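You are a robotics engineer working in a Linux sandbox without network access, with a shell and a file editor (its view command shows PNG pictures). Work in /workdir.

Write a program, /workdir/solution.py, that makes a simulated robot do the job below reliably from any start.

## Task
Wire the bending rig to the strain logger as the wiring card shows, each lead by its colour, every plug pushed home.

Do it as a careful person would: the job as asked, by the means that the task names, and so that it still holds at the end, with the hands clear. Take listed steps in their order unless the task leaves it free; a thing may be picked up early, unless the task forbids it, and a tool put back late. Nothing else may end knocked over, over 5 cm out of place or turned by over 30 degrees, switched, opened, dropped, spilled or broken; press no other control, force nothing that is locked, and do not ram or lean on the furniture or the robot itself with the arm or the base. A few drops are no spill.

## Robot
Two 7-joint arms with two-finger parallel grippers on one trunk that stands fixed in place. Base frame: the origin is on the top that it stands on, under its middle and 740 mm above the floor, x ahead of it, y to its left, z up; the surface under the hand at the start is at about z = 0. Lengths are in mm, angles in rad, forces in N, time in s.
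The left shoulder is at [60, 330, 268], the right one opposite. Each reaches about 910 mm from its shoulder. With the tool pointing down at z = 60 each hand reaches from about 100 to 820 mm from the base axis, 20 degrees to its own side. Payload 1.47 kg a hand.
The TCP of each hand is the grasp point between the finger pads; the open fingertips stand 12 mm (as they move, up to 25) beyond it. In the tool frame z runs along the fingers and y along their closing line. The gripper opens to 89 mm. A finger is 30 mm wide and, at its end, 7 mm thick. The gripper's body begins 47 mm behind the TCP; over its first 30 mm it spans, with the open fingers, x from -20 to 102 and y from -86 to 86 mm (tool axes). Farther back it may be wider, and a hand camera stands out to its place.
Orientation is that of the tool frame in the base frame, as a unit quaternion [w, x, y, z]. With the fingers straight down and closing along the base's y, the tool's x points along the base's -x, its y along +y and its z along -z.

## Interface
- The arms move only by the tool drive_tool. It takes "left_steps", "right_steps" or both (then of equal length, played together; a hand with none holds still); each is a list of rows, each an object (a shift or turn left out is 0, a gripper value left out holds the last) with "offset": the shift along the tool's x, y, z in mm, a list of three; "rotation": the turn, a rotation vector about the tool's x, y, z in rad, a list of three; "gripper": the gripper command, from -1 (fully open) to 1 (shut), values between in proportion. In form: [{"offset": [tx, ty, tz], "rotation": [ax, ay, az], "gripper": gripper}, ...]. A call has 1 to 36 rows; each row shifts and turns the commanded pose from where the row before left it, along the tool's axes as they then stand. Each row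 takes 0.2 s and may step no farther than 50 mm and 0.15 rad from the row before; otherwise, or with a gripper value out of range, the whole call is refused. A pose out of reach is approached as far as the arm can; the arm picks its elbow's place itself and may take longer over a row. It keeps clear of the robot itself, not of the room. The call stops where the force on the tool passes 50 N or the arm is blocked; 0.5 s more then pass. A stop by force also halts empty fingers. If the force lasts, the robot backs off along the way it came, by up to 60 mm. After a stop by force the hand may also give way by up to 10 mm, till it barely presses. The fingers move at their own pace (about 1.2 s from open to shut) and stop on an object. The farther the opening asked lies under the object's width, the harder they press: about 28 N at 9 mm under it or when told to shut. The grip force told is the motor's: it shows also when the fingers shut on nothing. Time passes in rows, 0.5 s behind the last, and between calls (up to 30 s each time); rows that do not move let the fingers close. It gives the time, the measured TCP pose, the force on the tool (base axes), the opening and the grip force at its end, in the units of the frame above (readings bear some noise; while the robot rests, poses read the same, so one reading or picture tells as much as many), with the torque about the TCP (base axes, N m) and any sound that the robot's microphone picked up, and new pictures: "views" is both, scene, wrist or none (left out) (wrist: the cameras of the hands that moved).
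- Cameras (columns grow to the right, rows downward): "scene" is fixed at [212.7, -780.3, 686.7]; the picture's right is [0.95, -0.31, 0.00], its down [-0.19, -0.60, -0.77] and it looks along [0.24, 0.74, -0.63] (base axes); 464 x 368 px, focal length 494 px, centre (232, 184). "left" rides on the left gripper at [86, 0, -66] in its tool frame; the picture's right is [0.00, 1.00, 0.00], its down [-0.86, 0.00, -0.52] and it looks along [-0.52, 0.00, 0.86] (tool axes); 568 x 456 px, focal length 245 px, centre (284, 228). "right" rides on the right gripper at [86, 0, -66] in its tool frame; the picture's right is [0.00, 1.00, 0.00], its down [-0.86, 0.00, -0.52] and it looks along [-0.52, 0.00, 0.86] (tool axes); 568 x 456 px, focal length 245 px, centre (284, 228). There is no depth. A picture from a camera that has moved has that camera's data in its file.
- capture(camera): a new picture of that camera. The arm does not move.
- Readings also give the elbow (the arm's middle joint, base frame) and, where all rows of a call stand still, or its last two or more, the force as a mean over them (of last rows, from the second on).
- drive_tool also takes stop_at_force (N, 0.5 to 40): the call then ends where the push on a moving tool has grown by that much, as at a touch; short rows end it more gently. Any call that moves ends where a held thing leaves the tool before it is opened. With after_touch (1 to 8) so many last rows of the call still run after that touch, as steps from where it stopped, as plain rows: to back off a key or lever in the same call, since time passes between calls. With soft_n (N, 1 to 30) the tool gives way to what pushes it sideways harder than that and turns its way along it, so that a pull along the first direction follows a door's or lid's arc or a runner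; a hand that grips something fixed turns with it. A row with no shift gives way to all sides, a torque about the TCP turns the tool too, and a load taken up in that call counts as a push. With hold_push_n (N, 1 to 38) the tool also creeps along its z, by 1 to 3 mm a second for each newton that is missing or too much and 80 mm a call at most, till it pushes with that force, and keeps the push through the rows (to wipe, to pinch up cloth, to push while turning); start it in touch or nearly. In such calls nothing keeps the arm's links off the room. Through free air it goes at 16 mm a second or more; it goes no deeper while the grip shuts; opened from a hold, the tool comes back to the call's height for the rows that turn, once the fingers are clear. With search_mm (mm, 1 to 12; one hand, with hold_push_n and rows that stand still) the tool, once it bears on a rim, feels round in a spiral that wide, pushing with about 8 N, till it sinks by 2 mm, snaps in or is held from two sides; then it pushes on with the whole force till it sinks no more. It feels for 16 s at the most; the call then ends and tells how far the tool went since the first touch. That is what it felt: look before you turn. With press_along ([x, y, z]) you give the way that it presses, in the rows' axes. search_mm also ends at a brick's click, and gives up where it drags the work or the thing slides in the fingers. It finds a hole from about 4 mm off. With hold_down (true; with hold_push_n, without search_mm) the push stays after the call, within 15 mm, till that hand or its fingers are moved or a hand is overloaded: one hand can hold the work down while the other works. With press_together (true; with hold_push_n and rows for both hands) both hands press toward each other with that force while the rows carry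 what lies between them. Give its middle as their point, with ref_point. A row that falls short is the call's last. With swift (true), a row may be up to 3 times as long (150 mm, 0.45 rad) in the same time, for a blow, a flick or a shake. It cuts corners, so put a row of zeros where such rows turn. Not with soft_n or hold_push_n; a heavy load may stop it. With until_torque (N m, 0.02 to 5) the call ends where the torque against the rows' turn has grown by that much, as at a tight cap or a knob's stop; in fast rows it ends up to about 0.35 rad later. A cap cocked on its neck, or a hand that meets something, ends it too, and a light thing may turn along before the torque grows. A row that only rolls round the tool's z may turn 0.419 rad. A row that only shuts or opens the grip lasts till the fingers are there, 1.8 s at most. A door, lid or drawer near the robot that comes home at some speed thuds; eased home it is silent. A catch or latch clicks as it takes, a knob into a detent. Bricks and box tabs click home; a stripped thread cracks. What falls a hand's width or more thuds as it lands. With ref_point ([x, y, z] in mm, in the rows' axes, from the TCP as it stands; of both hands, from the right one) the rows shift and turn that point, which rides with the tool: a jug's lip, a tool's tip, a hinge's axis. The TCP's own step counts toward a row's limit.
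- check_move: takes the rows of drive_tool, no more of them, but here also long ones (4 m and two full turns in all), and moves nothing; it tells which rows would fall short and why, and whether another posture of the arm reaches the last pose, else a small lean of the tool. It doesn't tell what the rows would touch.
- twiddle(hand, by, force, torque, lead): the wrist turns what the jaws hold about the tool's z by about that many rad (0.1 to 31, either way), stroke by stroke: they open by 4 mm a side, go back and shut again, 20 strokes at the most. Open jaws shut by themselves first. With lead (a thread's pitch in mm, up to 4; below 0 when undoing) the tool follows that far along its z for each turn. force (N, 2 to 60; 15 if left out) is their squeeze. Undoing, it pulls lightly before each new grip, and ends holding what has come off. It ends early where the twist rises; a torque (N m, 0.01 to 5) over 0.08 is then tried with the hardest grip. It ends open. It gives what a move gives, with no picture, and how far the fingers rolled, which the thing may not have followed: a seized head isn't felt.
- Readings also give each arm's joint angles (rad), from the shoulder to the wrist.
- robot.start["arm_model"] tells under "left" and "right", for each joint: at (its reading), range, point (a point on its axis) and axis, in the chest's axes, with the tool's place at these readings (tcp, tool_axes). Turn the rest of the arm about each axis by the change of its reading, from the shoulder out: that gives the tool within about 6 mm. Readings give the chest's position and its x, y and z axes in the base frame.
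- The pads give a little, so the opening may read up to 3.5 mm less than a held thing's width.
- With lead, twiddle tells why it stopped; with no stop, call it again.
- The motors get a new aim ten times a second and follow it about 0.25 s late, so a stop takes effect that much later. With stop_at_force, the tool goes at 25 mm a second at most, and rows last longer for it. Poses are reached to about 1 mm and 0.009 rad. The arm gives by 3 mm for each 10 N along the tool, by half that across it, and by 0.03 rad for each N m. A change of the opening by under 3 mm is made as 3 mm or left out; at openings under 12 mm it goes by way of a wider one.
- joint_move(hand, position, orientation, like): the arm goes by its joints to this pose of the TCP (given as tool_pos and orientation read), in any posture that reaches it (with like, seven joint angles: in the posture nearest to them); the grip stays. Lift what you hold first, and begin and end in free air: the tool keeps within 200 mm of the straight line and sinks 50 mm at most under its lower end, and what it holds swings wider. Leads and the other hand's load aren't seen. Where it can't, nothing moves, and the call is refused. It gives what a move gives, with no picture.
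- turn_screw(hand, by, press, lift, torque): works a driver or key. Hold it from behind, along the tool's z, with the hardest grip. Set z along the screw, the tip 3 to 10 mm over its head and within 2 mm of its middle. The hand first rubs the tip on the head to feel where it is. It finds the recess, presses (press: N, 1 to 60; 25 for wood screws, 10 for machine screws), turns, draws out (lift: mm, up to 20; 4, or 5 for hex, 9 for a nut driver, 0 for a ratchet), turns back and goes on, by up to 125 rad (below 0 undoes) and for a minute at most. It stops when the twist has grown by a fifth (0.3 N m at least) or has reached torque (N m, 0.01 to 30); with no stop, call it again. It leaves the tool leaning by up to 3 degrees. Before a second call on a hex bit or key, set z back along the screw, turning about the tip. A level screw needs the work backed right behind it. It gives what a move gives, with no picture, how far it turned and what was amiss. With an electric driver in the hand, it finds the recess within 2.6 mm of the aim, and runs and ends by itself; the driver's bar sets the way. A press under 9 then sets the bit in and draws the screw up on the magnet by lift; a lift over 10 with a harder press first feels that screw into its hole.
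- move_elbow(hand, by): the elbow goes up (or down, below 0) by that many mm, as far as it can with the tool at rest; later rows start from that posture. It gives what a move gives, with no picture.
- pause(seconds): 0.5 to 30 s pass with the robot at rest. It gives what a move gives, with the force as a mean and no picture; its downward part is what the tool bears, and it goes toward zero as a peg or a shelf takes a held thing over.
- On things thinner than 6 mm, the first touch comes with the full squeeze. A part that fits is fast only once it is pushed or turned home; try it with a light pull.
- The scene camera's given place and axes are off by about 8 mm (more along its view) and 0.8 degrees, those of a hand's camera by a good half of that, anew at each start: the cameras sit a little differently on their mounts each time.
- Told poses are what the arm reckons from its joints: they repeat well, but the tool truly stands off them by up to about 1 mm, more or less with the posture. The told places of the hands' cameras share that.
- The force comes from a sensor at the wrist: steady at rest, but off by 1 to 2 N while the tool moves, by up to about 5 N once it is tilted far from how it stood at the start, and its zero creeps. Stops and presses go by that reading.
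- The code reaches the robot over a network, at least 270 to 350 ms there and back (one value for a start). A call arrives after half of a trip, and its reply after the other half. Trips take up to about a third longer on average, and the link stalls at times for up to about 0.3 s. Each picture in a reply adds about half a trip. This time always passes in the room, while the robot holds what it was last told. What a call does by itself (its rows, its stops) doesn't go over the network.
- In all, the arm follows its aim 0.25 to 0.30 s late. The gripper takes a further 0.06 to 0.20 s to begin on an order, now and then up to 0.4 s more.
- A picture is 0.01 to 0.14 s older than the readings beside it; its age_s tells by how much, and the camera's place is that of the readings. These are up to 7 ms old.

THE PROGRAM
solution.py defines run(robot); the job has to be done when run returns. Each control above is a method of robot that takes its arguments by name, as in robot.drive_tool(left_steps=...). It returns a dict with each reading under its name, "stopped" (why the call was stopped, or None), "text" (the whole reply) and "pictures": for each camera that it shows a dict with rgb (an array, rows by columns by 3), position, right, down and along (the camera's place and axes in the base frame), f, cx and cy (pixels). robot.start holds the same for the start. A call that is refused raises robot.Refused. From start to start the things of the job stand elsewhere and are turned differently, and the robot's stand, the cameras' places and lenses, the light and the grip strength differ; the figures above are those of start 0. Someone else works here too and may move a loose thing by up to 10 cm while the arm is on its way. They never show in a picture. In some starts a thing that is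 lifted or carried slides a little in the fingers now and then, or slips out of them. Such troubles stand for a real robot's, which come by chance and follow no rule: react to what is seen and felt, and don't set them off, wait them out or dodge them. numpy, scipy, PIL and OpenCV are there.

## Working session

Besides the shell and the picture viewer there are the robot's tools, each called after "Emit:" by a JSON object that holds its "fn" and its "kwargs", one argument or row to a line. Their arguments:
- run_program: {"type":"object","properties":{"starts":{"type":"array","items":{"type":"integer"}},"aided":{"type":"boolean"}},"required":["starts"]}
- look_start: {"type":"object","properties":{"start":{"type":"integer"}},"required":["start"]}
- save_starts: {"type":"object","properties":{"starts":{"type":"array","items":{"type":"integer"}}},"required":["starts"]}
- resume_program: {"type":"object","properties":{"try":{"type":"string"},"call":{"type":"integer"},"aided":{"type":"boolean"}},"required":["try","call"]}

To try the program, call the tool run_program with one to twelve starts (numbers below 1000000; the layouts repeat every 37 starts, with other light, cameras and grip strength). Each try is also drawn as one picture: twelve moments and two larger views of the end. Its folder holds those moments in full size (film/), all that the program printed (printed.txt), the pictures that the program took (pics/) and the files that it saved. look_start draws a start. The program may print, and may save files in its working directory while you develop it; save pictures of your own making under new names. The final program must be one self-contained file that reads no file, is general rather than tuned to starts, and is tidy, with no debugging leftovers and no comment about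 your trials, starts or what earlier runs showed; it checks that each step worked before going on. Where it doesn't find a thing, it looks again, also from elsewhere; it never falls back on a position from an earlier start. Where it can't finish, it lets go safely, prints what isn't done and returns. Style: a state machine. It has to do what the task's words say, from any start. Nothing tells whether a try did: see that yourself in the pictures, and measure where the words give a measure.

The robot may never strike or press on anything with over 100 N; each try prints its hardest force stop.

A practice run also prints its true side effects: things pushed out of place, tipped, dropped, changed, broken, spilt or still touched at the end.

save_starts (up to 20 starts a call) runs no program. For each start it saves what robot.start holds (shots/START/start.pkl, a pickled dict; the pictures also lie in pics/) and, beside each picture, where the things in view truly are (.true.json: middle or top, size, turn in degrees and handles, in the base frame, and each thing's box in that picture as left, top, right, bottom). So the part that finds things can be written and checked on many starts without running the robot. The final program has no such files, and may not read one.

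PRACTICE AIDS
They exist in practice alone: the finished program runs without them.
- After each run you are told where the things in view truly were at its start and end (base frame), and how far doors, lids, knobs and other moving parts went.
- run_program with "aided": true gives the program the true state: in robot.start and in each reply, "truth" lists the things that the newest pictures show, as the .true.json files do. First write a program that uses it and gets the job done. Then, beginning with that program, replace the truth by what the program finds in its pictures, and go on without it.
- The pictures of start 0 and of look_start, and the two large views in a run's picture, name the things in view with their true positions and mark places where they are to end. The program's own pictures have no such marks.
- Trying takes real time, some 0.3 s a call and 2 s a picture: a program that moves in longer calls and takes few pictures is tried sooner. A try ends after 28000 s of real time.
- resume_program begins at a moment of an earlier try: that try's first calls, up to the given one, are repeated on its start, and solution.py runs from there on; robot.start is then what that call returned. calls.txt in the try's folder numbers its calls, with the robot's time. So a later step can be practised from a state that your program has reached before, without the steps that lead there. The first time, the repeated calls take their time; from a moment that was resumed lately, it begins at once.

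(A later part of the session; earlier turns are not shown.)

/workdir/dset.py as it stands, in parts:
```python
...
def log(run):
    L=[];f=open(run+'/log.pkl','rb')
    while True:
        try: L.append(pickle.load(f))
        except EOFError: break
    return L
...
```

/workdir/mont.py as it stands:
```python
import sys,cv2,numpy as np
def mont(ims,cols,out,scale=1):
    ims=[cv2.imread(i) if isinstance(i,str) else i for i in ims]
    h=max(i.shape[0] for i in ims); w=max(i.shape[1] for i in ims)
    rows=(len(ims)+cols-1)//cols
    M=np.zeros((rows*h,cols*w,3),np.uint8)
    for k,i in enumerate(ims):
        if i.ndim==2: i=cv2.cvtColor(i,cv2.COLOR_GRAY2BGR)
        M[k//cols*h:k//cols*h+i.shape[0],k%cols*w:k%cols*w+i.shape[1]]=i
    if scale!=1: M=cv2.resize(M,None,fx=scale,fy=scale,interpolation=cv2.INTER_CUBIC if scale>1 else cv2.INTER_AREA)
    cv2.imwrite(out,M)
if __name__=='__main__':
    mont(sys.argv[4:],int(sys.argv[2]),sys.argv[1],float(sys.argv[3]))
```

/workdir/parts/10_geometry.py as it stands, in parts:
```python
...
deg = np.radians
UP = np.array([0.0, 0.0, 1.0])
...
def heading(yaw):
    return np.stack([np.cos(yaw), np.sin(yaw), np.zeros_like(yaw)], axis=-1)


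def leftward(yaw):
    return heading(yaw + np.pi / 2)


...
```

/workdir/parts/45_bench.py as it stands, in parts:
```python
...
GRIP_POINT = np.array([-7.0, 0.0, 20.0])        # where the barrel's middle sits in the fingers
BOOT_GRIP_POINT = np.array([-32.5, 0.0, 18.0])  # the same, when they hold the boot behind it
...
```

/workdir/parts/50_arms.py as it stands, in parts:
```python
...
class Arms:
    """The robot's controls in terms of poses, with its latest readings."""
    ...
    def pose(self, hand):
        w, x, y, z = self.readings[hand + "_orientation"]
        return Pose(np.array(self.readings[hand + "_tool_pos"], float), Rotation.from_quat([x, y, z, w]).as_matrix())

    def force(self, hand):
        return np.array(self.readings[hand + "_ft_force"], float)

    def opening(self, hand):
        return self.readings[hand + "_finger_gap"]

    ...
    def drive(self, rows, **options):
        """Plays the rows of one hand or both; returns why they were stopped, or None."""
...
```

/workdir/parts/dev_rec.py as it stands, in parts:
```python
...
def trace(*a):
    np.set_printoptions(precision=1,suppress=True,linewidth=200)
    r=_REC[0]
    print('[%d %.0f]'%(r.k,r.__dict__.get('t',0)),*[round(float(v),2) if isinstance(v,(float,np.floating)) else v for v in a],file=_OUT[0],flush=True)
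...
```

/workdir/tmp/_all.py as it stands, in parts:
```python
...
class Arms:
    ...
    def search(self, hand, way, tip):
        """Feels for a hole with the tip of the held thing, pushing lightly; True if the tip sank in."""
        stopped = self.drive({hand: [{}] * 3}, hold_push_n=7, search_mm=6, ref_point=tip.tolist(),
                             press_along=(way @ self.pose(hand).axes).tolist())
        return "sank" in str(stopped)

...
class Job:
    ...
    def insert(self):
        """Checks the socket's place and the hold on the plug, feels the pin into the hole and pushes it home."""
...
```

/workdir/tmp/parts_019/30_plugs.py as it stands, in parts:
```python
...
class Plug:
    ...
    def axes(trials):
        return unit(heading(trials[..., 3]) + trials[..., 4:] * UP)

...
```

```bash
cd /workdir; cat pv.py; cat summ.py
```

```text
# pv.py run k1 k2 ... : montage of the pictures taken at these calls
from dset import *
from mont import mont
r='runs/'+sys.argv[1]; ks=[int(a) for a in sys.argv[2:]]; L=log(r); ims=[]
for k in ks:
    for c,p in (L[k][2].get('pictures') or {}).items():
        f=sorted(glob.glob(r+'/pics/*_%s.png'%c),key=lambda s:int(s.split('/')[-1].split('_')[0]))[p['idx']]
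        im=(255*(cv2.imread(f)/255)**.75).astype(np.uint8); cv2.putText(im,'%d %s'%(k,c),(4,16),0,.6,(0,255,255),2); ims.append(im)
mont(ims,3 if len(ims)!=4 else 2,'tmp/m.png',.9)
import sys,re,glob,collections
for r in sorted(glob.glob('runs/%s_start*'%sys.argv[1]),key=lambda s:int(s.split('start')[1])):
    L=open(r+'/out.txt').read().split('\n'); c=collections.Counter(); F=[]; last=0
    for l in L:
        m=re.search(r'STATE (\w+)',l)
        if m and m[1] in('SHIFT','PICK','PUT_DOWN','PRESS_HOME','INSPECT','SURVEY'): c[m[1][:5].lower()]+=1
        for k in('SNAG','LOST','REFUSED','judge','elbow','heard pop','thud','passed its limit','CRASH','left the tool','blocked','search False'):
            if k in l: c[k.split()[-1]]+=1
        m=re.search(r'step \S+ \[\s*(\S+)',l)
        if m: last=max(last,-float(m[1]))
        if 'INSERTED' in l: F.append('%d%s'%(last,'' if 'True' in l else '!')); last=0
    print(r[5:],[l for l in L if 'END real' in l][-1:],' '.join('%s=%d'%x for x in c.items()),'| F',' '.join(F))
```

View /workdir/runs/020_start3/film.png

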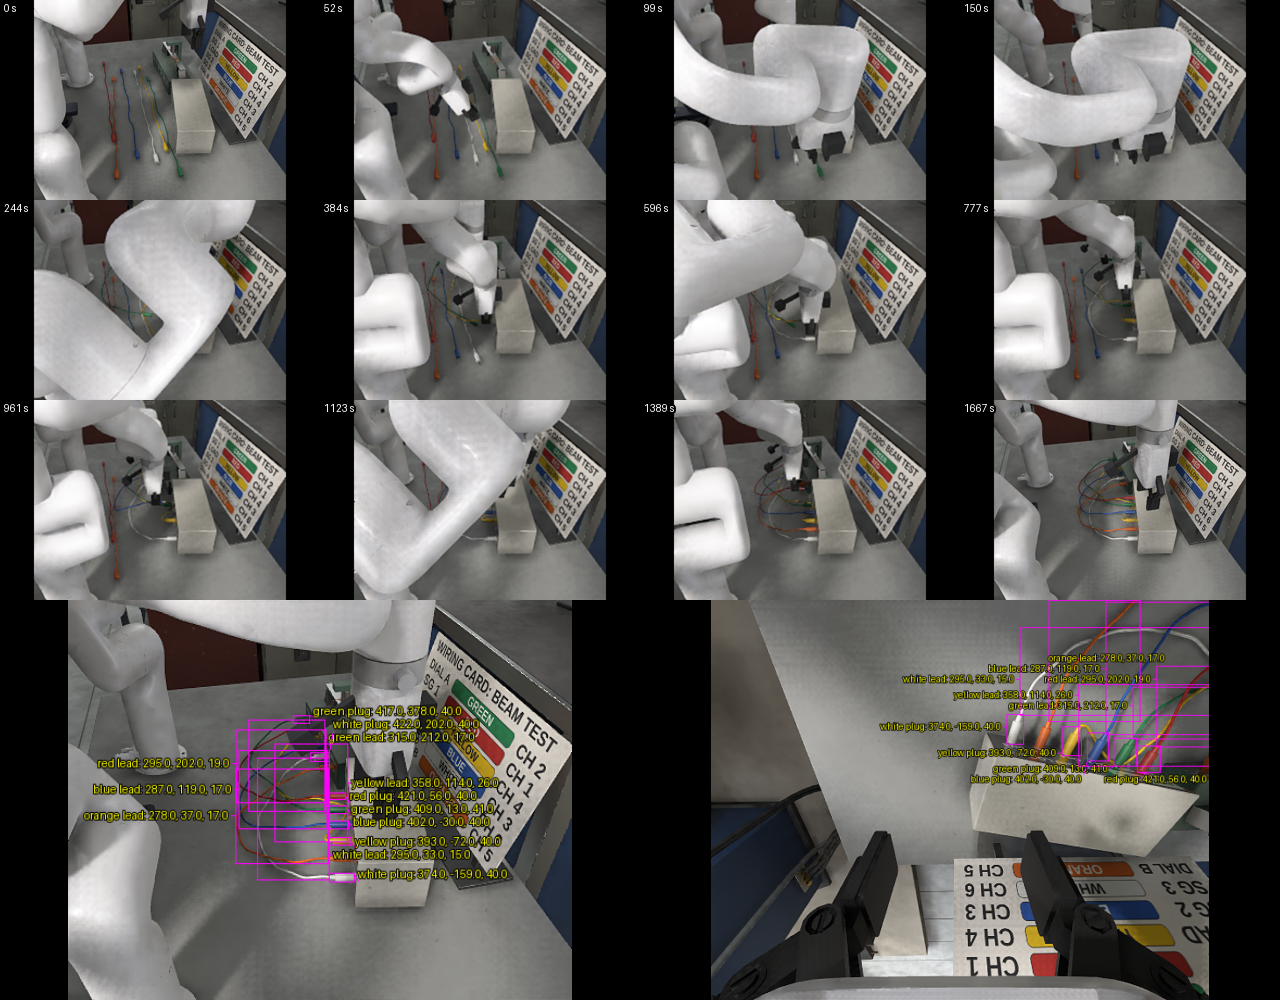

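```bash
cd /workdir && cat > tmp/q1.py <<'E'
import sys; sys.path.insert(0,'.')
from dset import *
np.set_printoptions(precision=1,suppress=True,linewidth=200)
L=log('runs/020_start3')
for k in list(range(393,414))+list(range(733,752)):
    n,kw,r=L[k]
    if 'left_tool_pos' in r: print(k,n,np.array(r['left_tool_pos']),np.array(r['left_ft_force']),'|',np.array(r['right_tool_pos']),np.array(r['right_ft_force']),np.array(r['right_wrist_torque']))
for k,(n,kw,r) in enumerate(L):
    for t in r.get('truth') or []:
        if t['name'] in('strain logger','logger') and k in (0,362,389,418,492,721,729,757,789): print(k,t['centre'],t.get('yaw'),t.get('size'))
print([ (t['name'],t['centre'],t.get('size')) for t in L[0][2]['truth'] if 'plug' not in t['name']])
E
python3 tmp/q1.py
```

```text
394 drive_tool [493.6  55.6 155.1] [0.1 0.2 0.4] | [367.3  19.1  56.5] [-1.2  0.   0.5] [-0. -0. -0.]
395 drive_tool [494.1  55.5 139.5] [-0.2  0.8  0.9] | [367.3  19.   56.4] [-0.6  0.2  0.1] [ 0. -0. -0.]
396 drive_tool [497.2  55.2 139.3] [-1.8  1.2 23.3] | [367.2  19.   56.4] [0.  0.  0.2] [ 0.  0. -0.]
397 drive_tool [497.4  55.2 139.3] [-2.6  1.4 25.1] | [367.4  19.2  56.9] [-3.5  0.7  0.2] [ 0.   0.1 -0. ]
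398 drive_tool [497.4  55.2 139.3] [-2.6  1.3 25.1] | [367.5  19.4  56.9] [-9.5 -0.2  0.9] [ 0.   0.1 -0.1]
399 drive_tool [497.4  55.2 139.3] [-2.8  1.4 25.3] | [367.5  19.   57.2] [-13.    2.1   0.2] [ 0.   0.2 -0. ]
400 drive_tool [497.4  55.2 139.3] [-2.7  1.3 25.3] | [367.5  18.8  57.1] [-15.3   2.8  -0.7] [ 0.1  0.3 -0. ]
401 drive_tool [497.4  55.2 139.3] [-2.7  1.2 25.3] | [367.6  18.8  57.3] [-19.8   2.9   0.2] [ 0.   0.4 -0. ]
402 drive_tool [497.4  55.2 139.3] [-2.6  1.2 25.4] | [368.   19.1  58. ] [-22.6   3.9  -0.6] [ 0.1  0.4 -0.1]
403 drive_tool [497.4  55.2 139.3] [-2.7  1.6 25.1] | [369.   19.4  58.2] [-24.7   4.2  -0.4] [ 0.   0.4 -0. ]
404 drive_tool [497.4  55.2 139.3] [-2.6  1.4 25.2] | [369.3  19.3  58.3] [-28.    5.9  -1.7] [0.1 0.5 0. ]
405 drive_tool [497.4  55.2 139.3] [-2.6  1.5 25.4] | [370.3  19.3  58.4] [-30.    5.   -0.7] [ 0.1  0.5 -0. ]
406 drive_tool [497.4  55.2 139.3] [-2.6  1.4 25.4] | [371.2  18.8  58.7] [-32.    5.7  -2.6] [ 0.1  0.6 -0. ]
407 drive_tool [497.4  55.2 139.3] [-2.8  1.2 25.2] | [371.6  18.6  58.6] [-35.5   6.   -1.5] [ 0.1  0.7 -0. ]
408 drive_tool [498.7  55.7 139. ] [-1.5  1.3 23.8] | [374.5  18.6  58.5] [-35.4   6.9  -3.6] [ 0.1  0.8 -0.1]
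409 drive_tool [498.6  55.7 139. ] [-1.3  1.8 24.5] | [374.6  18.6  58.6] [-39.4   7.2  -2.3] [ 0.1  0.8 -0.1]
410 drive_tool [498.6  55.7 139. ] [-1.4  2.  24.5] | [373.5  19.2  57.4] [-3.9  0.7 -0.8] [-0.   0.2 -0. ]
411 drive_tool [499.2  55.6 139.2] [ 0.2  1.4 23.6] | [375.5  18.7  58.6] [ 0.1  0.  -0.1] [-0.  0. -0.]
412 drive_tool [499.   55.6 139.2] [-0.2  1.6 25.6] | [375.4  18.8 103.9] [ 0.2  0.2 -0.2] [-0.  0.  0.]
413 drive_tool [500.  110.5 211.1] [-0.1  0.   0.2] | [375.6  18.9 103.5] [ 0.2  0.2 -0.2] [-0.  0.  0.]
734 drive_tool [501.7  55.1 155.9] [0.7 0.5 0. ] | [373.3  20.9  56.8] [-1.3 -0.8  0. ] [ 0.1 -0.1 -0. ]
735 drive_tool [500.4  54.  139.4] [0.2 0.7 0.4] | [373.3  20.9  56.8] [-1.3 -0.8  0. ] [ 0.1 -0.1 -0. ]
736 drive_tool [505.4  53.3 139.3] [-0.4  1.1 25. ] | [373.3  20.9  56.8] [-1.2 -0.7 -0.3] [ 0.1 -0.1  0. ]
737 drive_tool [505.4  53.3 139.3] [-1.2  0.8 24.3] | [373.3  20.8  57. ] [-3.6 -0.2 -0.6] [0.1 0.1 0. ]
738 drive_tool [505.4  53.3 139.3] [-0.4  0.7 24.9] | [373.4  20.8  57.1] [-9.3  0.   0.1] [ 0.1  0.1 -0.1]
739 drive_tool [505.4  53.3 139.3] [-1.3  0.9 25. ] | [373.5  20.8  57.3] [-12.    0.6  -0.6] [ 0.1  0.2 -0.1]
740 drive_tool [505.4  53.3 139.3] [-1.3  0.7 24.5] | [373.6  20.8  57.4] [-16.5   2.2  -0.4] [ 0.1  0.2 -0. ]
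741 drive_tool [505.4  53.2 139.3] [-0.8  0.9 25.2] | [373.8  20.7  57.7] [-19.1   3.1  -0.6] [ 0.1  0.2 -0. ]
742 drive_tool [505.4  53.2 139.3] [-0.7  1.2 25.2] | [375.3  20.4  57.8] [-21.6   3.4  -1. ] [ 0.1  0.3 -0. ]
743 drive_tool [505.4  53.3 139.3] [-0.5  0.6 24.5] | [375.4  20.4  57.9] [-25.    3.5  -0.6] [ 0.1  0.3 -0. ]
744 drive_tool [505.4  53.3 139.3] [-1.3  0.8 24.9] | [375.5  20.4  58. ] [-29.2   3.8  -0.8] [ 0.2  0.4 -0. ]
745 drive_tool [505.4  53.3 139.3] [-0.3  0.7 24.9] | [376.2  20.3  58.2] [-30.4   5.4  -0.5] [ 0.1  0.5 -0. ]
746 drive_tool [505.5  53.2 139.3] [-0.6  1.2 25.3] | [377.8  19.7  58.7] [-31.9   5.9  -2.5] [0.1 0.5 0. ]
747 drive_tool [505.4  53.3 139.3] [-0.7  0.4 24.3] | [378.   19.6  58.8] [-36.1   5.8  -1. ] [ 0.1  0.6 -0. ]
748 drive_tool [505.5  53.3 139.3] [-0.9  1.2 25.5] | [378.2  19.5  58.8] [-38.4   6.3  -1.9] [ 0.2  0.6 -0.1]
749 drive_tool [505.5  53.3 139.3] [-0.5  0.9 25.1] | [377.3  20.1  57.4] [-4.6  0.4 -1.2] [0.1 0.1 0. ]
750 drive_tool [505.5  53.3 139.3] [-0.4  1.  24.9] | [379.2  19.7  58.5] [-0.6 -0.5 -0.7] [ 0.1 -0.1  0. ]
751 drive_tool [505.5  53.2 139.3] [-0.9  0.9 25.2] | [379.   19.5 103.5] [-0.4 -0.3 -0.5] [ 0.  -0.1  0. ]
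[('green lead', [371.0, -7.0, 3.0], None), ('red lead', [178.0, 181.0, 3.0], None), ('yellow lead', [350.0, 100.0, 3.0], None), ('blue lead', [255.0, 91.0, 3.0], None), ('white lead', [315.0, 60.0, 3.0], None), ('orange lead', [195.0, 28.0, 3.0], None)]
```

```bash
cd /workdir && cat > tmp/q1.py <<'E'
import sys; sys.path.insert(0,'.')
from dset import *
np.set_printoptions(precision=1,suppress=True,linewidth=200)
L=log('runs/020_start3')
for k,(n,kw,r) in enumerate(L):
    if n=='capture' and k>360:
        T=[t for t in r.get('truth') or [] if ('plug' in t['name'] and t['centre'][2]>35 and t['centre'][2]<45 and t['centre'][1]<80) or 'logger' in t['name']]
        print(k,kw['camera'],[(t['name'][:3],*t['centre'],t.get('tilt'),t.get('yaw',t.get('turn'))) for t in T])
print(L[418][2]['truth'][3])
E
python3 tmp/q1.py | cut -c1-250 | awk 'NR<8 || NR%4==0 || NR>42'
```

```text
362 right [('yel', 388.0, -73.0, 40.0, 89, 66.0), ('whi', 372.0, -160.0, 40.0, 90, 82.0)]
376 left [('gre', 402.0, 13.0, 40.0, 90, -98.0), ('yel', 388.0, -73.0, 40.0, 90, 75.0), ('whi', 372.0, -160.0, 40.0, 90, 82.0)]
389 right [('gre', 402.0, 13.0, 40.0, 90, -98.0), ('yel', 388.0, -73.0, 40.0, 90, 76.0), ('whi', 372.0, -160.0, 40.0, 90, 82.0)]
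418 right [('gre', 406.0, 13.0, 41.0, 89, -82.0), ('yel', 390.0, -73.0, 40.0, 90, 77.0), ('whi', 373.0, -159.0, 40.0, 90, 82.0)]
443 left [('gre', 406.0, 13.0, 41.0, 89, -67.0), ('yel', 390.0, -73.0, 40.0, 90, 77.0), ('whi', 373.0, -159.0, 40.0, 90, 82.0)]
444 right [('gre', 406.0, 13.0, 41.0, 89, -67.0), ('yel', 390.0, -73.0, 40.0, 90, 77.0), ('whi', 373.0, -159.0, 40.0, 90, 82.0)]
446 left [('gre', 406.0, 13.0, 41.0, 89, -67.0), ('yel', 390.0, -73.0, 40.0, 90, 77.0), ('whi', 373.0, -159.0, 40.0, 90, 82.0)]
447 right [('gre', 406.0, 13.0, 41.0, 89, -67.0), ('yel', 390.0, -73.0, 40.0, 90, 77.0), ('whi', 373.0, -159.0, 40.0, 90, 82.0)]
478 right [('gre', 406.0, 13.0, 41.0, 89, -71.0), ('yel', 390.0, -73.0, 40.0, 90, 77.0), ('whi', 373.0, -159.0, 40.0, 90, 82.0)]
520 left [('gre', 406.0, 13.0, 40.0, 89, -93.0), ('yel', 391.0, -73.0, 40.0, 91, 78.0), ('blu', 399.0, -30.0, 41.0, 88, 24.0), ('whi', 373.0, -160.0, 40.0, 90, 82.0)]
541 right [('gre', 406.0, 13.0, 40.0, 89, -93.0), ('yel', 391.0, -73.0, 40.0, 91, 78.0), ('blu', 399.0, -30.0, 41.0, 88, 24.0), ('whi', 373.0, -160.0, 40.0, 90, 82.0)]
554 right [('gre', 406.0, 13.0, 40.0, 89, -93.0), ('yel', 391.0, -73.0, 40.0, 91, 78.0), ('blu', 399.0, -30.0, 41.0, 88, 24.0), ('whi', 373.0, -160.0, 40.0, 90, 82.0)]
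609 left [('gre', 405.0, 12.0, 40.0, 89, -95.0), ('yel', 391.0, -74.0, 40.0, 91, 78.0), ('blu', 399.0, -31.0, 41.0, 89, 13.0), ('whi', 374.0, -161.0, 40.0, 90, 82.0)]
626 left [('gre', 405.0, 12.0, 40.0, 89, -95.0), ('yel', 391.0, -74.0, 40.0, 91, 78.0), ('blu', 399.0, -31.0, 41.0, 89, 13.0), ('whi', 374.0, -161.0, 40.0, 90, 82.0)]
643 right [('gre', 405.0, 12.0, 40.0, 89, -95.0), ('yel', 391.0, -74.0, 40.0, 91, 78.0), ('blu', 399.0, -31.0, 41.0, 89, 13.0), ('whi', 374.0, -161.0, 40.0, 90, 82.0)]
677 right [('gre', 405.0, 12.0, 40.0, 89, -95.0), ('yel', 391.0, -74.0, 40.0, 91, 78.0), ('blu', 399.0, -31.0, 41.0, 89, 13.0), ('whi', 374.0, -161.0, 40.0, 90, 82.0)]
718 left [('gre', 409.0, 13.0, 40.0, 89, -97.0), ('red', 421.0, 55.0, 40.0, 90, -98.0), ('yel', 393.0, -72.0, 40.0, 91, 77.0), ('blu', 402.0, -30.0, 41.0, 89, 17.0), ('whi', 374.0, -159.0, 40.0, 90, 81.0)]
721 right [('gre', 409.0, 13.0, 40.0, 89, -97.0), ('red', 421.0, 55.0, 40.0, 90, -98.0), ('yel', 393.0, -72.0, 40.0, 91, 77.0), ('blu', 402.0, -30.0, 41.0, 89, 17.0), ('whi', 374.0, -159.0, 40.0, 90, 81.0)]
723 right [('gre', 409.0, 13.0, 40.0, 89, -97.0), ('red', 421.0, 55.0, 40.0, 90, -98.0), ('yel', 393.0, -72.0, 40.0, 91, 77.0), ('blu', 402.0, -30.0, 41.0, 89, 17.0), ('whi', 374.0, -159.0, 40.0, 90, 81.0)]
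725 right [('gre', 409.0, 13.0, 40.0, 89, -97.0), ('red', 421.0, 55.0, 40.0, 90, -98.0), ('yel', 393.0, -72.0, 40.0, 91, 77.0), ('blu', 402.0, -30.0, 41.0, 89, 17.0), ('whi', 374.0, -159.0, 40.0, 90, 81.0)]
727 right [('gre', 409.0, 13.0, 40.0, 89, -97.0), ('red', 421.0, 55.0, 40.0, 90, -98.0), ('yel', 393.0, -72.0, 40.0, 91, 77.0), ('blu', 402.0, -30.0, 41.0, 89, 17.0), ('whi', 374.0, -159.0, 40.0, 90, 81.0)]
729 right [('gre', 409.0, 13.0, 40.0, 89, -97.0), ('red', 421.0, 55.0, 40.0, 90, -98.0), ('yel', 393.0, -72.0, 40.0, 91, 77.0), ('blu', 402.0, -30.0, 41.0, 89, 17.0), ('whi', 374.0, -159.0, 40.0, 90, 81.0)]
757 right [('gre', 409.0, 13.0, 41.0, 88, -76.0), ('red', 421.0, 56.0, 40.0, 90, -104.0), ('yel', 393.0, -72.0, 40.0, 91, 77.0), ('blu', 402.0, -30.0, 41.0, 89, 19.0), ('whi', 374.0, -159.0, 40.0, 90, 81.0)]
783 left [('gre', 409.0, 13.0, 41.0, 89, 36.0), ('red', 421.0, 56.0, 40.0, 90, -105.0), ('yel', 393.0, -72.0, 40.0, 91, 77.0), ('blu', 402.0, -30.0, 40.0, 89, 28.0), ('whi', 374.0, -159.0, 40.0, 90, 81.0)]
786 left [('gre', 409.0, 13.0, 41.0, 89, 36.0), ('red', 421.0, 56.0, 40.0, 90, -105.0), ('yel', 393.0, -72.0, 40.0, 91, 77.0), ('blu', 402.0, -30.0, 40.0, 89, 28.0), ('whi', 374.0, -159.0, 40.0, 90, 81.0)]
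789 right [('gre', 409.0, 13.0, 41.0, 89, 36.0), ('red', 421.0, 56.0, 40.0, 90, -105.0), ('yel', 393.0, -72.0, 40.0, 91, 77.0), ('blu', 402.0, -30.0, 40.0, 89, 28.0), ('whi', 374.0, -159.0, 40.0, 90, 81.0)]
791 right [('gre', 409.0, 13.0, 41.0, 89, 36.0), ('red', 421.0, 56.0, 40.0, 90, -105.0), ('yel', 393.0, -72.0, 40.0, 91, 77.0), ('blu', 402.0, -30.0, 40.0, 89, 28.0), ('whi', 374.0, -159.0, 40.0, 90, 81.0)]
793 right [('gre', 409.0, 13.0, 41.0, 89, 36.0), ('red', 421.0, 56.0, 40.0, 90, -105.0), ('yel', 393.0, -72.0, 40.0, 91, 77.0), ('blu', 402.0, -30.0, 40.0, 89, 28.0), ('whi', 374.0, -159.0, 40.0, 90, 81.0)]
795 right [('gre', 409.0, 13.0, 41.0, 89, 36.0), ('red', 421.0, 56.0, 40.0, 90, -105.0), ('yel', 393.0, -72.0, 40.0, 91, 77.0), ('blu', 402.0, -30.0, 40.0, 89, 28.0), ('whi', 374.0, -159.0, 40.0, 90, 81.0)]
{'name': 'red lead', 'centre': [179.0, 181.0, 3.0], 'corners': [[178.0, -59.0, 7.0], [178.0, -59.0, 7.0], [176.0, 421.0, 7.0], [176.0, 421.0, 7.0]], 'top_z': 8.0}
```

```bash
cd /workdir && cat mkexp.py build.sh; ls tmp/*.py | head -40; ls runs | tail -30; sed -n '362,374p;389,397p' runs/020_start3/calls.txt | cut -c1-200
```

```text
import sys,re,pickle
from dset import *
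C={}
for s,k in ((1,140),(0,154),(12,136),(5,154),(1,133)):
    r='runs/012_start%d'%s; L=log(r)
    l=[l for l in open(r+'/out.txt') if l.startswith('[%d '%k) and 'PIC held' in l][0]
    m=re.search(r'held (\w+) (\w+) track \w+ \[(.*?)\] hold \[(.*?)\]',l); h=m[2]
    sock=dict(green=(0,1),red=(1,0),yellow=(2,3),blue=(3,2),white=(4,5),orange=(5,4))[m[1]][h=='right']
    pl=pickle.load(open(r+'/cal.pkl','rb'))[1][h]+np.array(m[3].split(),float)/[1,1,57]
    C[tuple(L[k-1][2][h+'_tool_pos'])]=(h,pl.tolist(),sock,[float(v) for v in m[4].split()])
src=''.join(open('parts/'+f).read() for f in ('10_geometry.py','20_view.py','30_plugs.py','45_bench.py','50_arms.py'))
open('solution.py','w').write(src+'\nCASES=%r\n'%C+open(sys.argv[1]).read()+open('parts/dev_rec.py').read())
#!/bin/sh
# dev build: with traces and recorder
cd /workdir; cat parts/[0-9]*.py parts/dev_rec.py > solution.py; python3 -m pyflakes solution.py 2>/dev/null; python3 -c "import solution"
tmp/_all.py
tmp/arc.py
tmp/lay.py
tmp/q.py
tmp/q1.py
tmp/sol_012.py
tmp/sol_019.py
tmp/sol_020.py
012_start0
012_start1
012_start12
012_start5
013_start1
014_start5
015_start12
016_start5
017_start5
018_start12
019_start0
019_start1
019_start12
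019_start2
019_start3
019_start4
019_start5
019_start6
019_start7
019_start8
020_start10
020_start11
020_start13
020_start14
020_start2
020_start3
020_start4
020_start6
020_start7
020_start9
362 740.9 s capture
363 743.8 s drive_tool
364 752.6 s drive_tool
365 754.2 s drive_tool
366 755.7 s drive_tool
367 757.3 s drive_tool
368 758.8 s drive_tool
369 760.3 s drive_tool
370 761.9 s drive_tool
371 763.4 s drive_tool
372 764.9 s drive_tool
373 766.7 s drive_tool
374 768.3 s drive_tool
389 793.6 s capture
390 796.5 s drive_tool
391 799.3 s drive_tool
392 801.3 s drive_tool
393 801.8 s check_move
394 807.3 s drive_tool
395 810.8 s drive_tool
396 813.9 s drive_tool
397 815.5 s drive_tool
```

```bash
cd /workdir && cat > pushes.py <<'E'
# pushes.py RUN : peak force of every push, by start
import sys,re,glob
for r in sorted(glob.glob('runs/%s_start*'%sys.argv[1]),key=lambda s:int(s.split('start')[1])):
    out=[]; last=0; forced=''
    for l in open(r+'/out.txt'):
        m=re.search(r'step \S+ \[\s*(\S+)',l)
        if m: last=max(last,-float(m[1]))
        if 'FORCED' in l: forced='f'
        m=re.search(r'(INSERTED|PRESSED) (\w+) (\w+) (\w+)',l)
        if m:
            out.append('%s%s%s%s%d%s'%('' if m[1][0]=='I' else 'B:',m[2][0],m[3][0].upper(),forced,last,'' if m[4]=='True' else '!')); last=0; forced=''
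    print(r[5:],' '.join(out))
E
python3 pushes.py 020
```

```text
020_start2 yL19 yR17 wL23 wR0 bL16 bR15 gL20 gR10 oL22! oR23! B:oL12 B:oR13 rL22! rR17 B:rL16 B:bL39! B:bL40
020_start3 yL19 yRf5! B:yR31 wL22! wR19! B:wL31 B:wR20 gL23! gR22! B:gL14 B:gR40! B:gR37 bL11 bR26! B:bR39 oL21 oRf3! B:oR28 rL21 rR19! B:rR24 B:gR38! B:gR37!
020_start4 yL21 yR0 wL21 wRf4! B:wR11 gL14 gR15 bL11! bR13 B:bL13 oL19 oR20 rL16 rR0
020_start6 wL15 wR22! B:wR19 bL15 bR24! B:bR24 yL0 yR20 gL0 gR24! B:gR12 oL13 oR20 rL14 rR19! B:rR18
020_start7 gL0 gR0 yL27! yR18 B:yL15 bL10 bR22! B:bR20 wL24! wR18 B:wL17 rL7 rR17! B:rR10 oL0 oR0
020_start9 yL10 yR0 wL22! wR21 B:wL17 gL22! gR15 B:gL18 rL16 rR20 bL22! bR13 B:bL23 oL22! oR25! B:oL19 B:oR24
020_start10 yL0 yR0 bL21 bR18 wL26! wR23! B:wL14 B:wR17 gL0 gRf4! B:gR17 oL9 oR12 rL12 rR15! B:rR18
020_start11 yL11 yR16 wL10 wR22! B:wR24 gL0 gR10 bL9 bR12 rL19 rRf4! B:rR13 oL22! oRf4! B:oL16 B:oR14
020_start13 yL15 yR23! B:yR17 bL23! bRf5! B:bL17 B:bR15 gL14 gR10
020_start14 yL22 yR8 bL15 bR18 wL0 wR18 gL16 gR10 oL19 oRf5! B:oR11 rL0 rR20! B:rR18
```

```bash
cd /workdir && grep -n 'blue' runs/020_start2/out.txt | grep -v seen | cut -c1-200 | tail -22; awk -F'[][ ]' '$2>=520' runs/020_start2/out.txt | cut -c1-150 | grep -v 'seat.*True' | head -70
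```

```text
231:[285 553] lead blue covers []
232:[286 553] choose blue left ('left', 26, 0.0) 150.74
233:[287 553] choose blue right ('right', 23, 0.1) 144.16
235:[289 558] PIC close blue left [(array([-0. , -0.2]), 0, 81)]
236:[291 565] down blue left barrel cost 0.0 touched True off [ 0.7  0.2 -0.4] [ 0.1 -0.1  0.4]
238:[295 569] PIC close blue right [(array([ 0.2, -1. ]), 0, 81)]
239:[297 576] down blue right barrel cost 0.1 touched True off [ 0.1 -0.2 -0.3] [-0.3  0.1  0.8]
242:[301 580] tilt blue left 0.0 [ 0. -5.  5.]
243:[302 580] tilt blue right 5.0 [ 5.  0. 10.]
246:[304 591] fit blue 6.9
254:[312 612] INSERTED blue left True [7.1 4.4 5. ]
258:[317 620] fit blue 1.62
266:[325 640] INSERTED blue right True [-2.4  1.3 -1.7]
465:[553 1109]   seat blue True 3.25 0.76
466:[557 1114] judge blue left 2 [np.float64(3.2499999999999902), np.float64(3.2499999999999902)]
472:[560 1121]   seat blue True 0.0 0.72
479:[564 1127] PIC press blue left 3.25
493:[580 1153] PRESSED blue left False 39.19
496:[584 1158] PIC press blue left -0.25
509:[599 1183] PRESSED blue left True 40.92
518:[605 1192]   seat blue True -0.25 0.74
524:[608 1198]   seat blue True -0.25 0.7
[520 1049] STATE CARRY
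[522 1053] STATE INSERT
[523 1053] PIC held red right track True [ 0.  -0.3  0. ] hold [-6.4 -0.  20.6] seen [-6.9  0.6 20.2] 4.76 0.51 gap 13.7 TRUE [-7.7  0.5 20.6] 90
[523 1053] fit red 2.78
[525 1064] search True gap 4.99 astray 0.32 [-1.3  1.1 -0.3]
[526 1066]   step 0.11 [-4.4  0.2  0.1]
[527 1067]   step 0.3 [-10.3   0.1   2.7]
[528 1069]   step 0.71 [-12.2  -0.    1.2]
[529 1070]   step 1.52 [-14.5   0.9   0.7]
[530 1072]   step 3.07 [-17.    0.2   0.4]
[531 1073]   step 4.68 [-17.5   0.7   0.2]
[532 1074] heard snap
[532 1074]   step 7.35 [-16.4   2.2  -2.5]
[533 1076] INSERTED red right True [-2.9  1.1  0.2]
[535 1079] STATE CARRY
[535 1079] STATE PRESS_HOME
[538 1086] PIC press red left 3.25
[541 1093] boot gap 8.4 [0.2 0.3 0.7]
[542 1095]   step 0.05 [-4.  -0.2  1. ]
[543 1096]   step 0.2 [-9.4 -0.9  1.8]
[544 1098]   step 0.32 [-12.4  -0.2   1.2]
[545 1099]   step 1.63 [-15.6  -0.5   0.9]
[546 1101] heard snap
[546 1101]   step 3.35 [-16.2  -0.7  -0.4]
[547 1102] PRESSED red left True 16.18
[549 1105] STATE CARRY
[549 1105] STATE SURVEY
[549 1105] STATE INSPECT
[551 1107] PIC inspect left True
[553 1109] PIC inspect left True
[557 1114] judge blue left 2 [np.float64(3.2499999999999902), np.float64(3.2499999999999902)]
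[560 1121] PIC inspect right True
[562 1123] PIC inspect right True
[562 1123] STATE CARRY
[562 1123] STATE PRESS_HOME
[564 1127] PIC press blue left 3.25
[567 1135] boot gap 7.9 [-0.2  0.6  0.2]
[568 1136]   step 0.07 [-6.3  1.   1.5]
[569 1137]   step 0.8 [-8.7  0.8  0.7]
[570 1139]   step 3.18 [-8.   0.7 -0.1]
[571 1140]   step 3.52 [-10.4  -0.6  -0.7]
[572 1142]   step 3.59 [-16.5  -0.1   1.1]
[573 1143]   step 3.54 [-19.2  -0.8  -0.8]
[574 1145]   step 3.71 [-23.3  -1.    0.4]
[575 1146]   step 3.9 [-26.5  -1.7  -0.1]
[576 1148]   step 4.43 [-32.3  -0.3   1.3]
[577 1149]   step 5.84 [-32.3  -1.1  -0.5]
[578 1150]   step 6.69 [-35.4  -0.7  -0.1]
[579 1152]   step 6.88 [-39.2   0.5   0.3]
[580 1153] PRESSED blue left False 39.19
[582 1157] STATE CARRY
[582 1157] STATE PRESS_HOME
[584 1158] PIC press blue left -0.25
[587 1166] boot gap 8.4 [0.3 0.7 0.4]
[588 1167]   step 0.02 [-3.7  0.2  0.3]
[589 1169]   step 0.12 [-8.1  0.2  1.6]
[590 1170]   step 0.19 [-13.1   0.1   2.1]
[591 1172]   step 0.29 [-16.8  -0.2   1.9]
[592 1173]   step 0.63 [-19.4  -1.3  -0.3]
[593 1175]   step 0.75 [-25.5   0.    2.4]
[594 1176]   step 0.87 [-29.   -0.4   1.8]
[595 1178]   step 1.04 [-31.8   0.7   1.9]
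[596 1179]   step 2.33 [-32.3  -0.6  -1.2]
[597 1180]   step 2.64 [-36.   -1.    0.4]
[598 1182]   step 2.83 [-40.9  -0.6   1.3]
[599 1183] PRESSED blue left True 40.92
[601 1187] STATE CARRY
[601 1187] STATE SURVEY
[601 1187] STATE INSPECT
[603 1189] PIC inspect left True
```

```bash
cd /workdir && sed -n '244,256p' runs/020_start2/out.txt | cut -c1-200; cat > tmp/q1.py <<'E'
import sys; sys.path.insert(0,'.')
from dset import *
np.set_printoptions(precision=1,suppress=True,linewidth=200)
L=log('runs/020_start2')
for k in range(305,316):
    n,kw,r=L[k]
    if 'left_tool_pos' in r: print(k,n,np.array(r['left_tool_pos']),np.array(r['left_ft_force']),r['left_finger_gap'],r.get('heard'),[np.round(x.get('offset',0),1).tolist() for x in kw.get('left_steps',[])][:3])
last=None
for k,(n,kw,r) in enumerate(L):
    if n=='capture' and k>300:
        T=[t['centre'] for t in r.get('truth') or [] if t['name']=='blue plug' and t['centre'][1]>100]
        if T and T!=last: print(k,T); last=T
E
python3 tmp/q1.py; grep -h 'heard' runs/020*/out.txt | awk '{print $4}' | sort | uniq -c; grep -h INSERTED.*True runs/020*/out.txt | sed 's/.*True \[ *//' | awk '{printf "%s ",$1}'
```

```text
[303 591] STATE INSERT
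[304 591] PIC held blue left track True [-0.1 -0.   0. ] hold [-7.   0.  20.7] seen [-7.5  0.6 21. ] 2.49 0.45 gap 13.9 TRUE [-7.1 -0.1 20.3] 90
[304 591] fit blue 6.9
[306 602] search True gap 1.41 astray 0.07 [-0.9 -0.6  0.2]
[307 604]   step 0.0 [-4.4 -0.4  0.1]
[308 605]   step 0.19 [-10.   -0.    0.8]
[309 607]   step 0.7 [-13.5   0.    2.2]
[310 608]   step 0.99 [-16.3   0.4   0.3]
[311 610] heard snap
[311 610]   step 2.59 [-10.1  -2.8  -8.4]
[312 612] INSERTED blue left True [7.1 4.4 5. ]
[314 615] STATE CARRY
[316 620] STATE INSERT
305 drive_tool [432.9 124.1  60.3] [0.1 0.2 0. ] 13.9 None [[-7.4, -0.2, 5.5], [-7.5, -0.2, 5.4], [-1.6, 0.0, 9.9]]
306 drive_tool [450.5 128.8  60.9] [-0.9 -0.6  0.2] 13.9 None [0, 0, 0]
307 drive_tool [450.5 128.8  61. ] [-4.2 -1.5  0.1] 13.9 None [[-1.3, 0.0, -0.4], [-1.3, 0.0, -0.4], 0]
308 drive_tool [450.7 128.8  61.1] [-9.7 -2.5  0.8] 13.9 None [[-1.3, -0.0, -0.4], [-1.3, -0.0, -0.4], 0]
309 drive_tool [451.2 128.9  61.2] [-13.1  -3.3   2.2] 13.9 None [[-1.3, 0.0, -0.4], [-1.3, 0.0, -0.4], 0]
310 drive_tool [451.5 128.9  61.2] [-15.9  -3.6   0.3] 13.9 None [[-1.3, 0.0, -0.6], [-1.3, 0.0, -0.6], 0]
311 drive_tool [453.1 129.1  60.5] [-9.1 -5.2 -8.4] 13.9 snap [[-1.3, 0.1, -0.4], [-1.3, 0.1, -0.4], 0]
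312 drive_tool [449.9 128.1  60.1] [7.1 4.4 5. ] 13.9 None [[3.4, -0.2, 1.6], [3.4, -0.2, 1.6], [3.4, -0.2, 1.6]]
313 drive_tool [449.8 128.1  60.1] [ 0.   0.3 -0.1] 25.7 None [0, 0]
314 drive_tool [443.8 126.3 100.7] [ 0.1  0.6 -0.1] 25.7 None [[-0.7, 0.0, -15.0], [-0.7, 0.0, -15.0], [-0.7, 0.0, -15.0]]
315 drive_tool [330.2 300.9 299.8] [0.1 0.1 0.5] 25.7 None [[-0.3, 0.0, -9.3], [6.4, 19.6, -19.1], [6.2, 19.7, -19.1]]
304 [[420.0, 121.0, 90.0]]
317 [[459.0, 130.0, 40.0]]
584 [[462.0, 131.0, 40.0]]
    113 snap
-0.9 -0.6 -2.4 -1.9 -1.7 -4. -3.2 -3.9 -2.3 -4.1 -2.2 -1. -0.5 -0.2 -2.3 -1.8 -2.1 -2.7 1.6 -2.2 -0.4 3.1 -2.4 -1.1 -3.6 -2.1 -4. -2.5 3.1 -2.5 0.1 -0.3 -0.9 7.1 -2.4 -0.3 -0.7 -2.9 -0.1 1.2 -1.5 -1.4 -1.2 -1.1 -2.6 -3.3 -3.1 -2.3 -2.9 -1.5 -2.7 -1.5 0.3 -0.2 0.8 -3.8 -15.2 -1.5 -2.3 -0.8 -1.8 -2.2 -0.3 -1.3 -2.1 1.4 0.2 -1. -1.1 -0.9 -3. -2.1 -3. -1.8 -1.9 
```

```bash
cd /workdir && cat > mkexp.py <<'E'
import sys
src=''.join(open('parts/'+f).read() for f in ('10_geometry.py','20_view.py','30_plugs.py','45_bench.py','50_arms.py'))
open('solution.py','w').write(src+'\nMODE=%r\n'%sys.argv[2]+open(sys.argv[1]).read()+open('parts/dev_rec.py').read())
E
cat > parts/dev_wig.py <<'E'

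def run(robot):
    arms=Arms(robot)
    hand='right' if arms.opening('right')<15 and arms.pose('right').pos[2]<70 else 'left'
    p0=arms.pose(hand); way=heading(p0.yaw); left=leftward(p0.yaw); B=np.column_stack([way,left,UP])
    boot=arms.opening(hand)<10
    tip=(BOOT_GRIP_POINT if boot else GRIP_POINT)+23*(way@p0.axes)
    def step(d,rot=(0,0,0),tag=''):
        p=arms.pose(hand)
        st=arms.drive({hand:[{"offset":(B@np.array(d,float)@p.axes/2).tolist(),"rotation":(B@deg(np.array(rot,float))@p.axes/2).tolist()}]*2+[{}]},ref_point=tip.tolist())
        p=arms.pose(hand); f=arms.force(hand)@B
        trace(tag,np.array(d,float),rot,'went',(p.pos-p0.pos)@B,'rot',np.degrees(Rotation.from_matrix(p.axes@p0.axes.T).as_rotvec()@B),'F',f,'T',100*np.array(arms.readings[hand+'_wrist_torque'])@B)
        return f
    def done(): return 'snap' in arms.heard
    f=np.zeros(3)
    while -f[0]<18 and not done():
        f=step([2.5,np.clip(.2*f[1],-1,1),.8+np.clip(.2*f[2],-1,1)],tag='push')
    seq={'sweep':[((0,0,z),(0,0,0)) for z in (-2,-2,-2,2,2,2,2,2,2,-2,-2,-2)]+[((0,y,0),(0,0,0)) for y in (-2,-2,2,2,2,2,-2,-2)],
         'twist':[((0,0,0),(r,0,0)) for r in (6,-12,12,-12,12,-12,6)],
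         'rock':[((0,0,0),(0,r,0)) for r in (-2,-2,2,2,2,2,-2,-2)]+[((0,0,0),(0,0,r)) for r in (-2,2,2,-2)]}[MODE]
    for d,r in seq:
        if done(): break
        step(d,r,MODE)
    print(open('out.txt').read()[-200:])
E
python3 mkexp.py parts/dev_wig.py sweep && python3 -c "import solution"
```

```text
(no output)
```

Emit:
{"fn": "resume_program", "kwargs": {
  "try": "020_start3",
  "call": 396
}}

```text
start 3: the program ran to its end; ended at 853 s after 25 calls; force stops 1, the hardest at 50 N; side effects: bl logger is still touched; bl green b is still touched; bl green lead is still touched; picture: runs/021_start3/film.png
truly, at the start (base frame, mm): green lead middle [371.0, -7.0, 3.0]; green plug middle [373.0, 258.0, 7.0], turned -1.0 degrees; green plug middle [368.0, -272.0, 7.0], turned -1.0 degrees; red lead middle [178.0, 181.0, 3.0]; red plug middle [178.0, 446.0, 7.0], turned 0.0 degrees; red plug middle [180.0, -84.0, 7.0], turned -1.0 degrees; yellow lead middle [350.0, 100.0, 3.0]; yellow plug middle [350.0, 365.0, 7.0], turned -180.0 degrees; yellow plug middle [350.0, -165.0, 7.0], turned 0.0 degrees; blue lead middle [255.0, 91.0, 3.0]; blue plug middle [258.0, 356.0, 7.0], turned -1.0 degrees; blue plug middle [250.0, -174.0, 7.0], turned 179.0 degrees; white lead middle [315.0, 60.0, 3.0]; white plug middle [320.0, 325.0, 7.0], turned 180.0 degrees; white plug middle [308.0, -205.0, 7.0], turned 179.0 degrees; orange lead middle [195.0, 28.0, 3.0]
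truly, at the end (base frame, mm): green lead middle [312.0, 212.0, 17.0]; green plug middle [417.0, 378.0, 40.0], turned 88.0 degrees; green plug middle [403.0, 13.0, 41.0], turned -89.0 degrees; red lead middle [179.0, 181.0, 3.0]; red plug middle [176.0, 446.0, 7.0], turned 0.0 degrees; red plug middle [178.0, -84.0, 7.0], turned -180.0 degrees; yellow lead middle [355.0, 109.0, 28.0]; yellow plug middle [419.0, 289.0, 40.0], turned 91.0 degrees; yellow plug middle [388.0, -73.0, 40.0], turned 78.0 degrees; blue lead middle [251.0, 92.0, 3.0]; blue plug middle [260.0, 356.0, 7.0], turned 180.0 degrees; blue plug middle [251.0, -173.0, 7.0], turned 180.0 degrees; white lead middle [293.0, 33.0, 15.0]; white plug middle [422.0, 202.0, 40.0], turned 85.0 degrees; white plug middle [372.0, -160.0, 40.0], turned 82.0 degrees; orange lead middle [196.0, 28.0, 3.0]
) went [2.1 1.8 1.3] rot [-0.5  1.1  0.7] F [-16.8  -0.9  -1.3] T [-9. 36. -4.]
[25 852] sweep [ 0. -2.  0.] (0, 0, 0) went [2.3 1.3 1.3] rot [-0.3  0.9  0.9] F [-15.9   1.6  -3. ] T [-4.1 36.9  4. ]
```

```bash
cd /workdir; cat runs/021_start3/out.txt | sed 's/(0, 0, 0)//; s/  */ /g' | cut -c1-160; python3 mkexp.py parts/dev_wig.py twist
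```

```text
[1 816] push [2.5 0. 0.8] went [ 0.1 -0.1 0.3] rot [-0.1 0.2 0.2] F [-3.7 0.1 0.2] T [-0.9 10. 0. ]
[2 817] push [2.5 0. 0.8] went [ 0.2 -0.3 0.4] rot [-0.2 0.4 0.3] F [-8.8 -0.5 0.3] T [-2.5 12.8 -4. ]
[3 818] push [ 2.5 -0.1 0.9] went [ 0.2 -0.2 0.5] rot [-0.3 0.7 0.5] F [-13.1 -0.6 0.2] T [-4.4 22.6 -5. ]
[4 820] push [ 2.5 -0.1 0.8] went [ 0.3 -0.4 1. ] rot [-0.5 1. 0.7] F [-15.5 -0.1 -0.4] T [-4.5 33.8 -3. ]
[5 822] push [ 2.5 -0. 0.7] went [1.1 0.3 1.3] rot [-0.5 1.2 0.8] F [-18.2 -0.1 -0.7] T [-4.8 40.8 -4. ]
[6 823] sweep [ 0. 0. -2.] went [1.4 0.9 0.6] rot [-0.5 1. 0.7] F [-19.1 -1. 1.5] T [-8.2 26.9 -8. ]
[7 825] sweep [ 0. 0. -2.] went [ 1.6 0.9 -0.4] rot [-0.3 0.9 0.8] F [-19.4 -0.5 2.2] T [-8.1 25.9 -4. ]
[8 826] sweep [ 0. 0. -2.] went [ 1.6 1.2 -1.4] rot [-0.3 0.9 0.8] F [-20.3 -1.7 4.5] T [-8.5 22.8 -8. ]
[9 828] sweep [0. 0. 2.] went [ 1.7 1. -1.3] rot [-0.4 1.1 0.9] F [-18.8 -0.2 0.5] T [-4.3 32.8 -1. ]
[10 829] sweep [0. 0. 2.] went [ 1.5 0.7 -0.5] rot [-0.5 1.1 0.9] F [-18.4 0.2 -0.8] T [-3.5 34. 0. ]
[11 831] sweep [0. 0. 2.] went [1.9 0.7 1.3] rot [-0.5 1.1 0.8] F [-16.5 -0.1 -2.4] T [-1.9 36.3 -1. ]
[12 832] sweep [0. 0. 2.] went [1.9 0.5 1.7] rot [-0.5 1.1 0.8] F [-15.5 1.3 -5.7] T [-2.8 41.2 2. ]
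[13 834] sweep [0. 0. 2.] went [2. 0.2 1.9] rot [-0.5 1.1 0.9] F [-14.5 3.1 -9.2] T [ 1.1 42. 3. ]
[14 836] sweep [0. 0. 2.] went [2. 0.2 1.9] rot [-0.5 1.1 0.9] F [-13.1 5.2 -13.9] T [ 4.6 44.7 6. ]
[15 837] sweep [ 0. 0. -2.] went [2. 0.2 1.9] rot [-0.4 1.2 0.9] F [-14.5 3. -9.3] T [ 1.1 42. 6. ]
[16 838] sweep [ 0. 0. -2.] went [2. 0.2 1.9] rot [-0.5 1.1 0.9] F [-16. 0.9 -4.5] T [-3.3 38.1 2. ]
[17 840] sweep [ 0. 0. -2.] went [1.9 0.5 1.5] rot [-0.5 0.9 0.7] F [-17.6 -0.7 -0.4] T [-5.1 26.5 -5. ]
[18 842] sweep [ 0. -2. 0.] went [2. 0.1 1.6] rot [-0.2 1. 0.9] F [-15.8 3.3 -3.8] T [-0.4 33.5 3. ]
[19 843] sweep [ 0. -2. 0.] went [ 2. -0.3 1.8] rot [-0. 0.9 1.2] F [-14.7 7.4 -5.5] T [ 5. 37.6 14. ]
[20 845] sweep [0. 2. 0.] went [ 2. -0.2 1.7] rot [-0.1 0.9 1. ] F [-16.4 3.1 -1.9] T [-0.6 29.4 7. ]
[21 846] sweep [0. 2. 0.] went [2.1 0.2 1.5] rot [-0.5 0.9 0.7] F [-17.5 -0.7 0. ] T [-6.1 26.3 -5. ]
[22 848] sweep [0. 2. 0.] went [2.1 1.3 1.5] rot [-0.7 1. 0.4] F [-17.5 -2.8 -0.8] T [ -6.8 30.3 -12. ]
[23 849] sweep [0. 2. 0.] went [2. 2.2 1.2] rot [-0.7 1. 0.3] F [-18.1 -4.6 0.4] T [-12.7 29.1 -16. ]
[24 851] sweep [ 0. -2. 0.] went [2.1 1.8 1.3] rot [-0.5 1.1 0.7] F [-16.8 -0.9 -1.3] T [-9. 36. -4.]
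[25 852] sweep [ 0. -2. 0.] went [2.3 1.3 1.3] rot [-0.3 0.9 0.9] F [-15.9 1.6 -3. ] T [-4.1 36.9 4. ]
[25 852] END real 125 cpu 1
```

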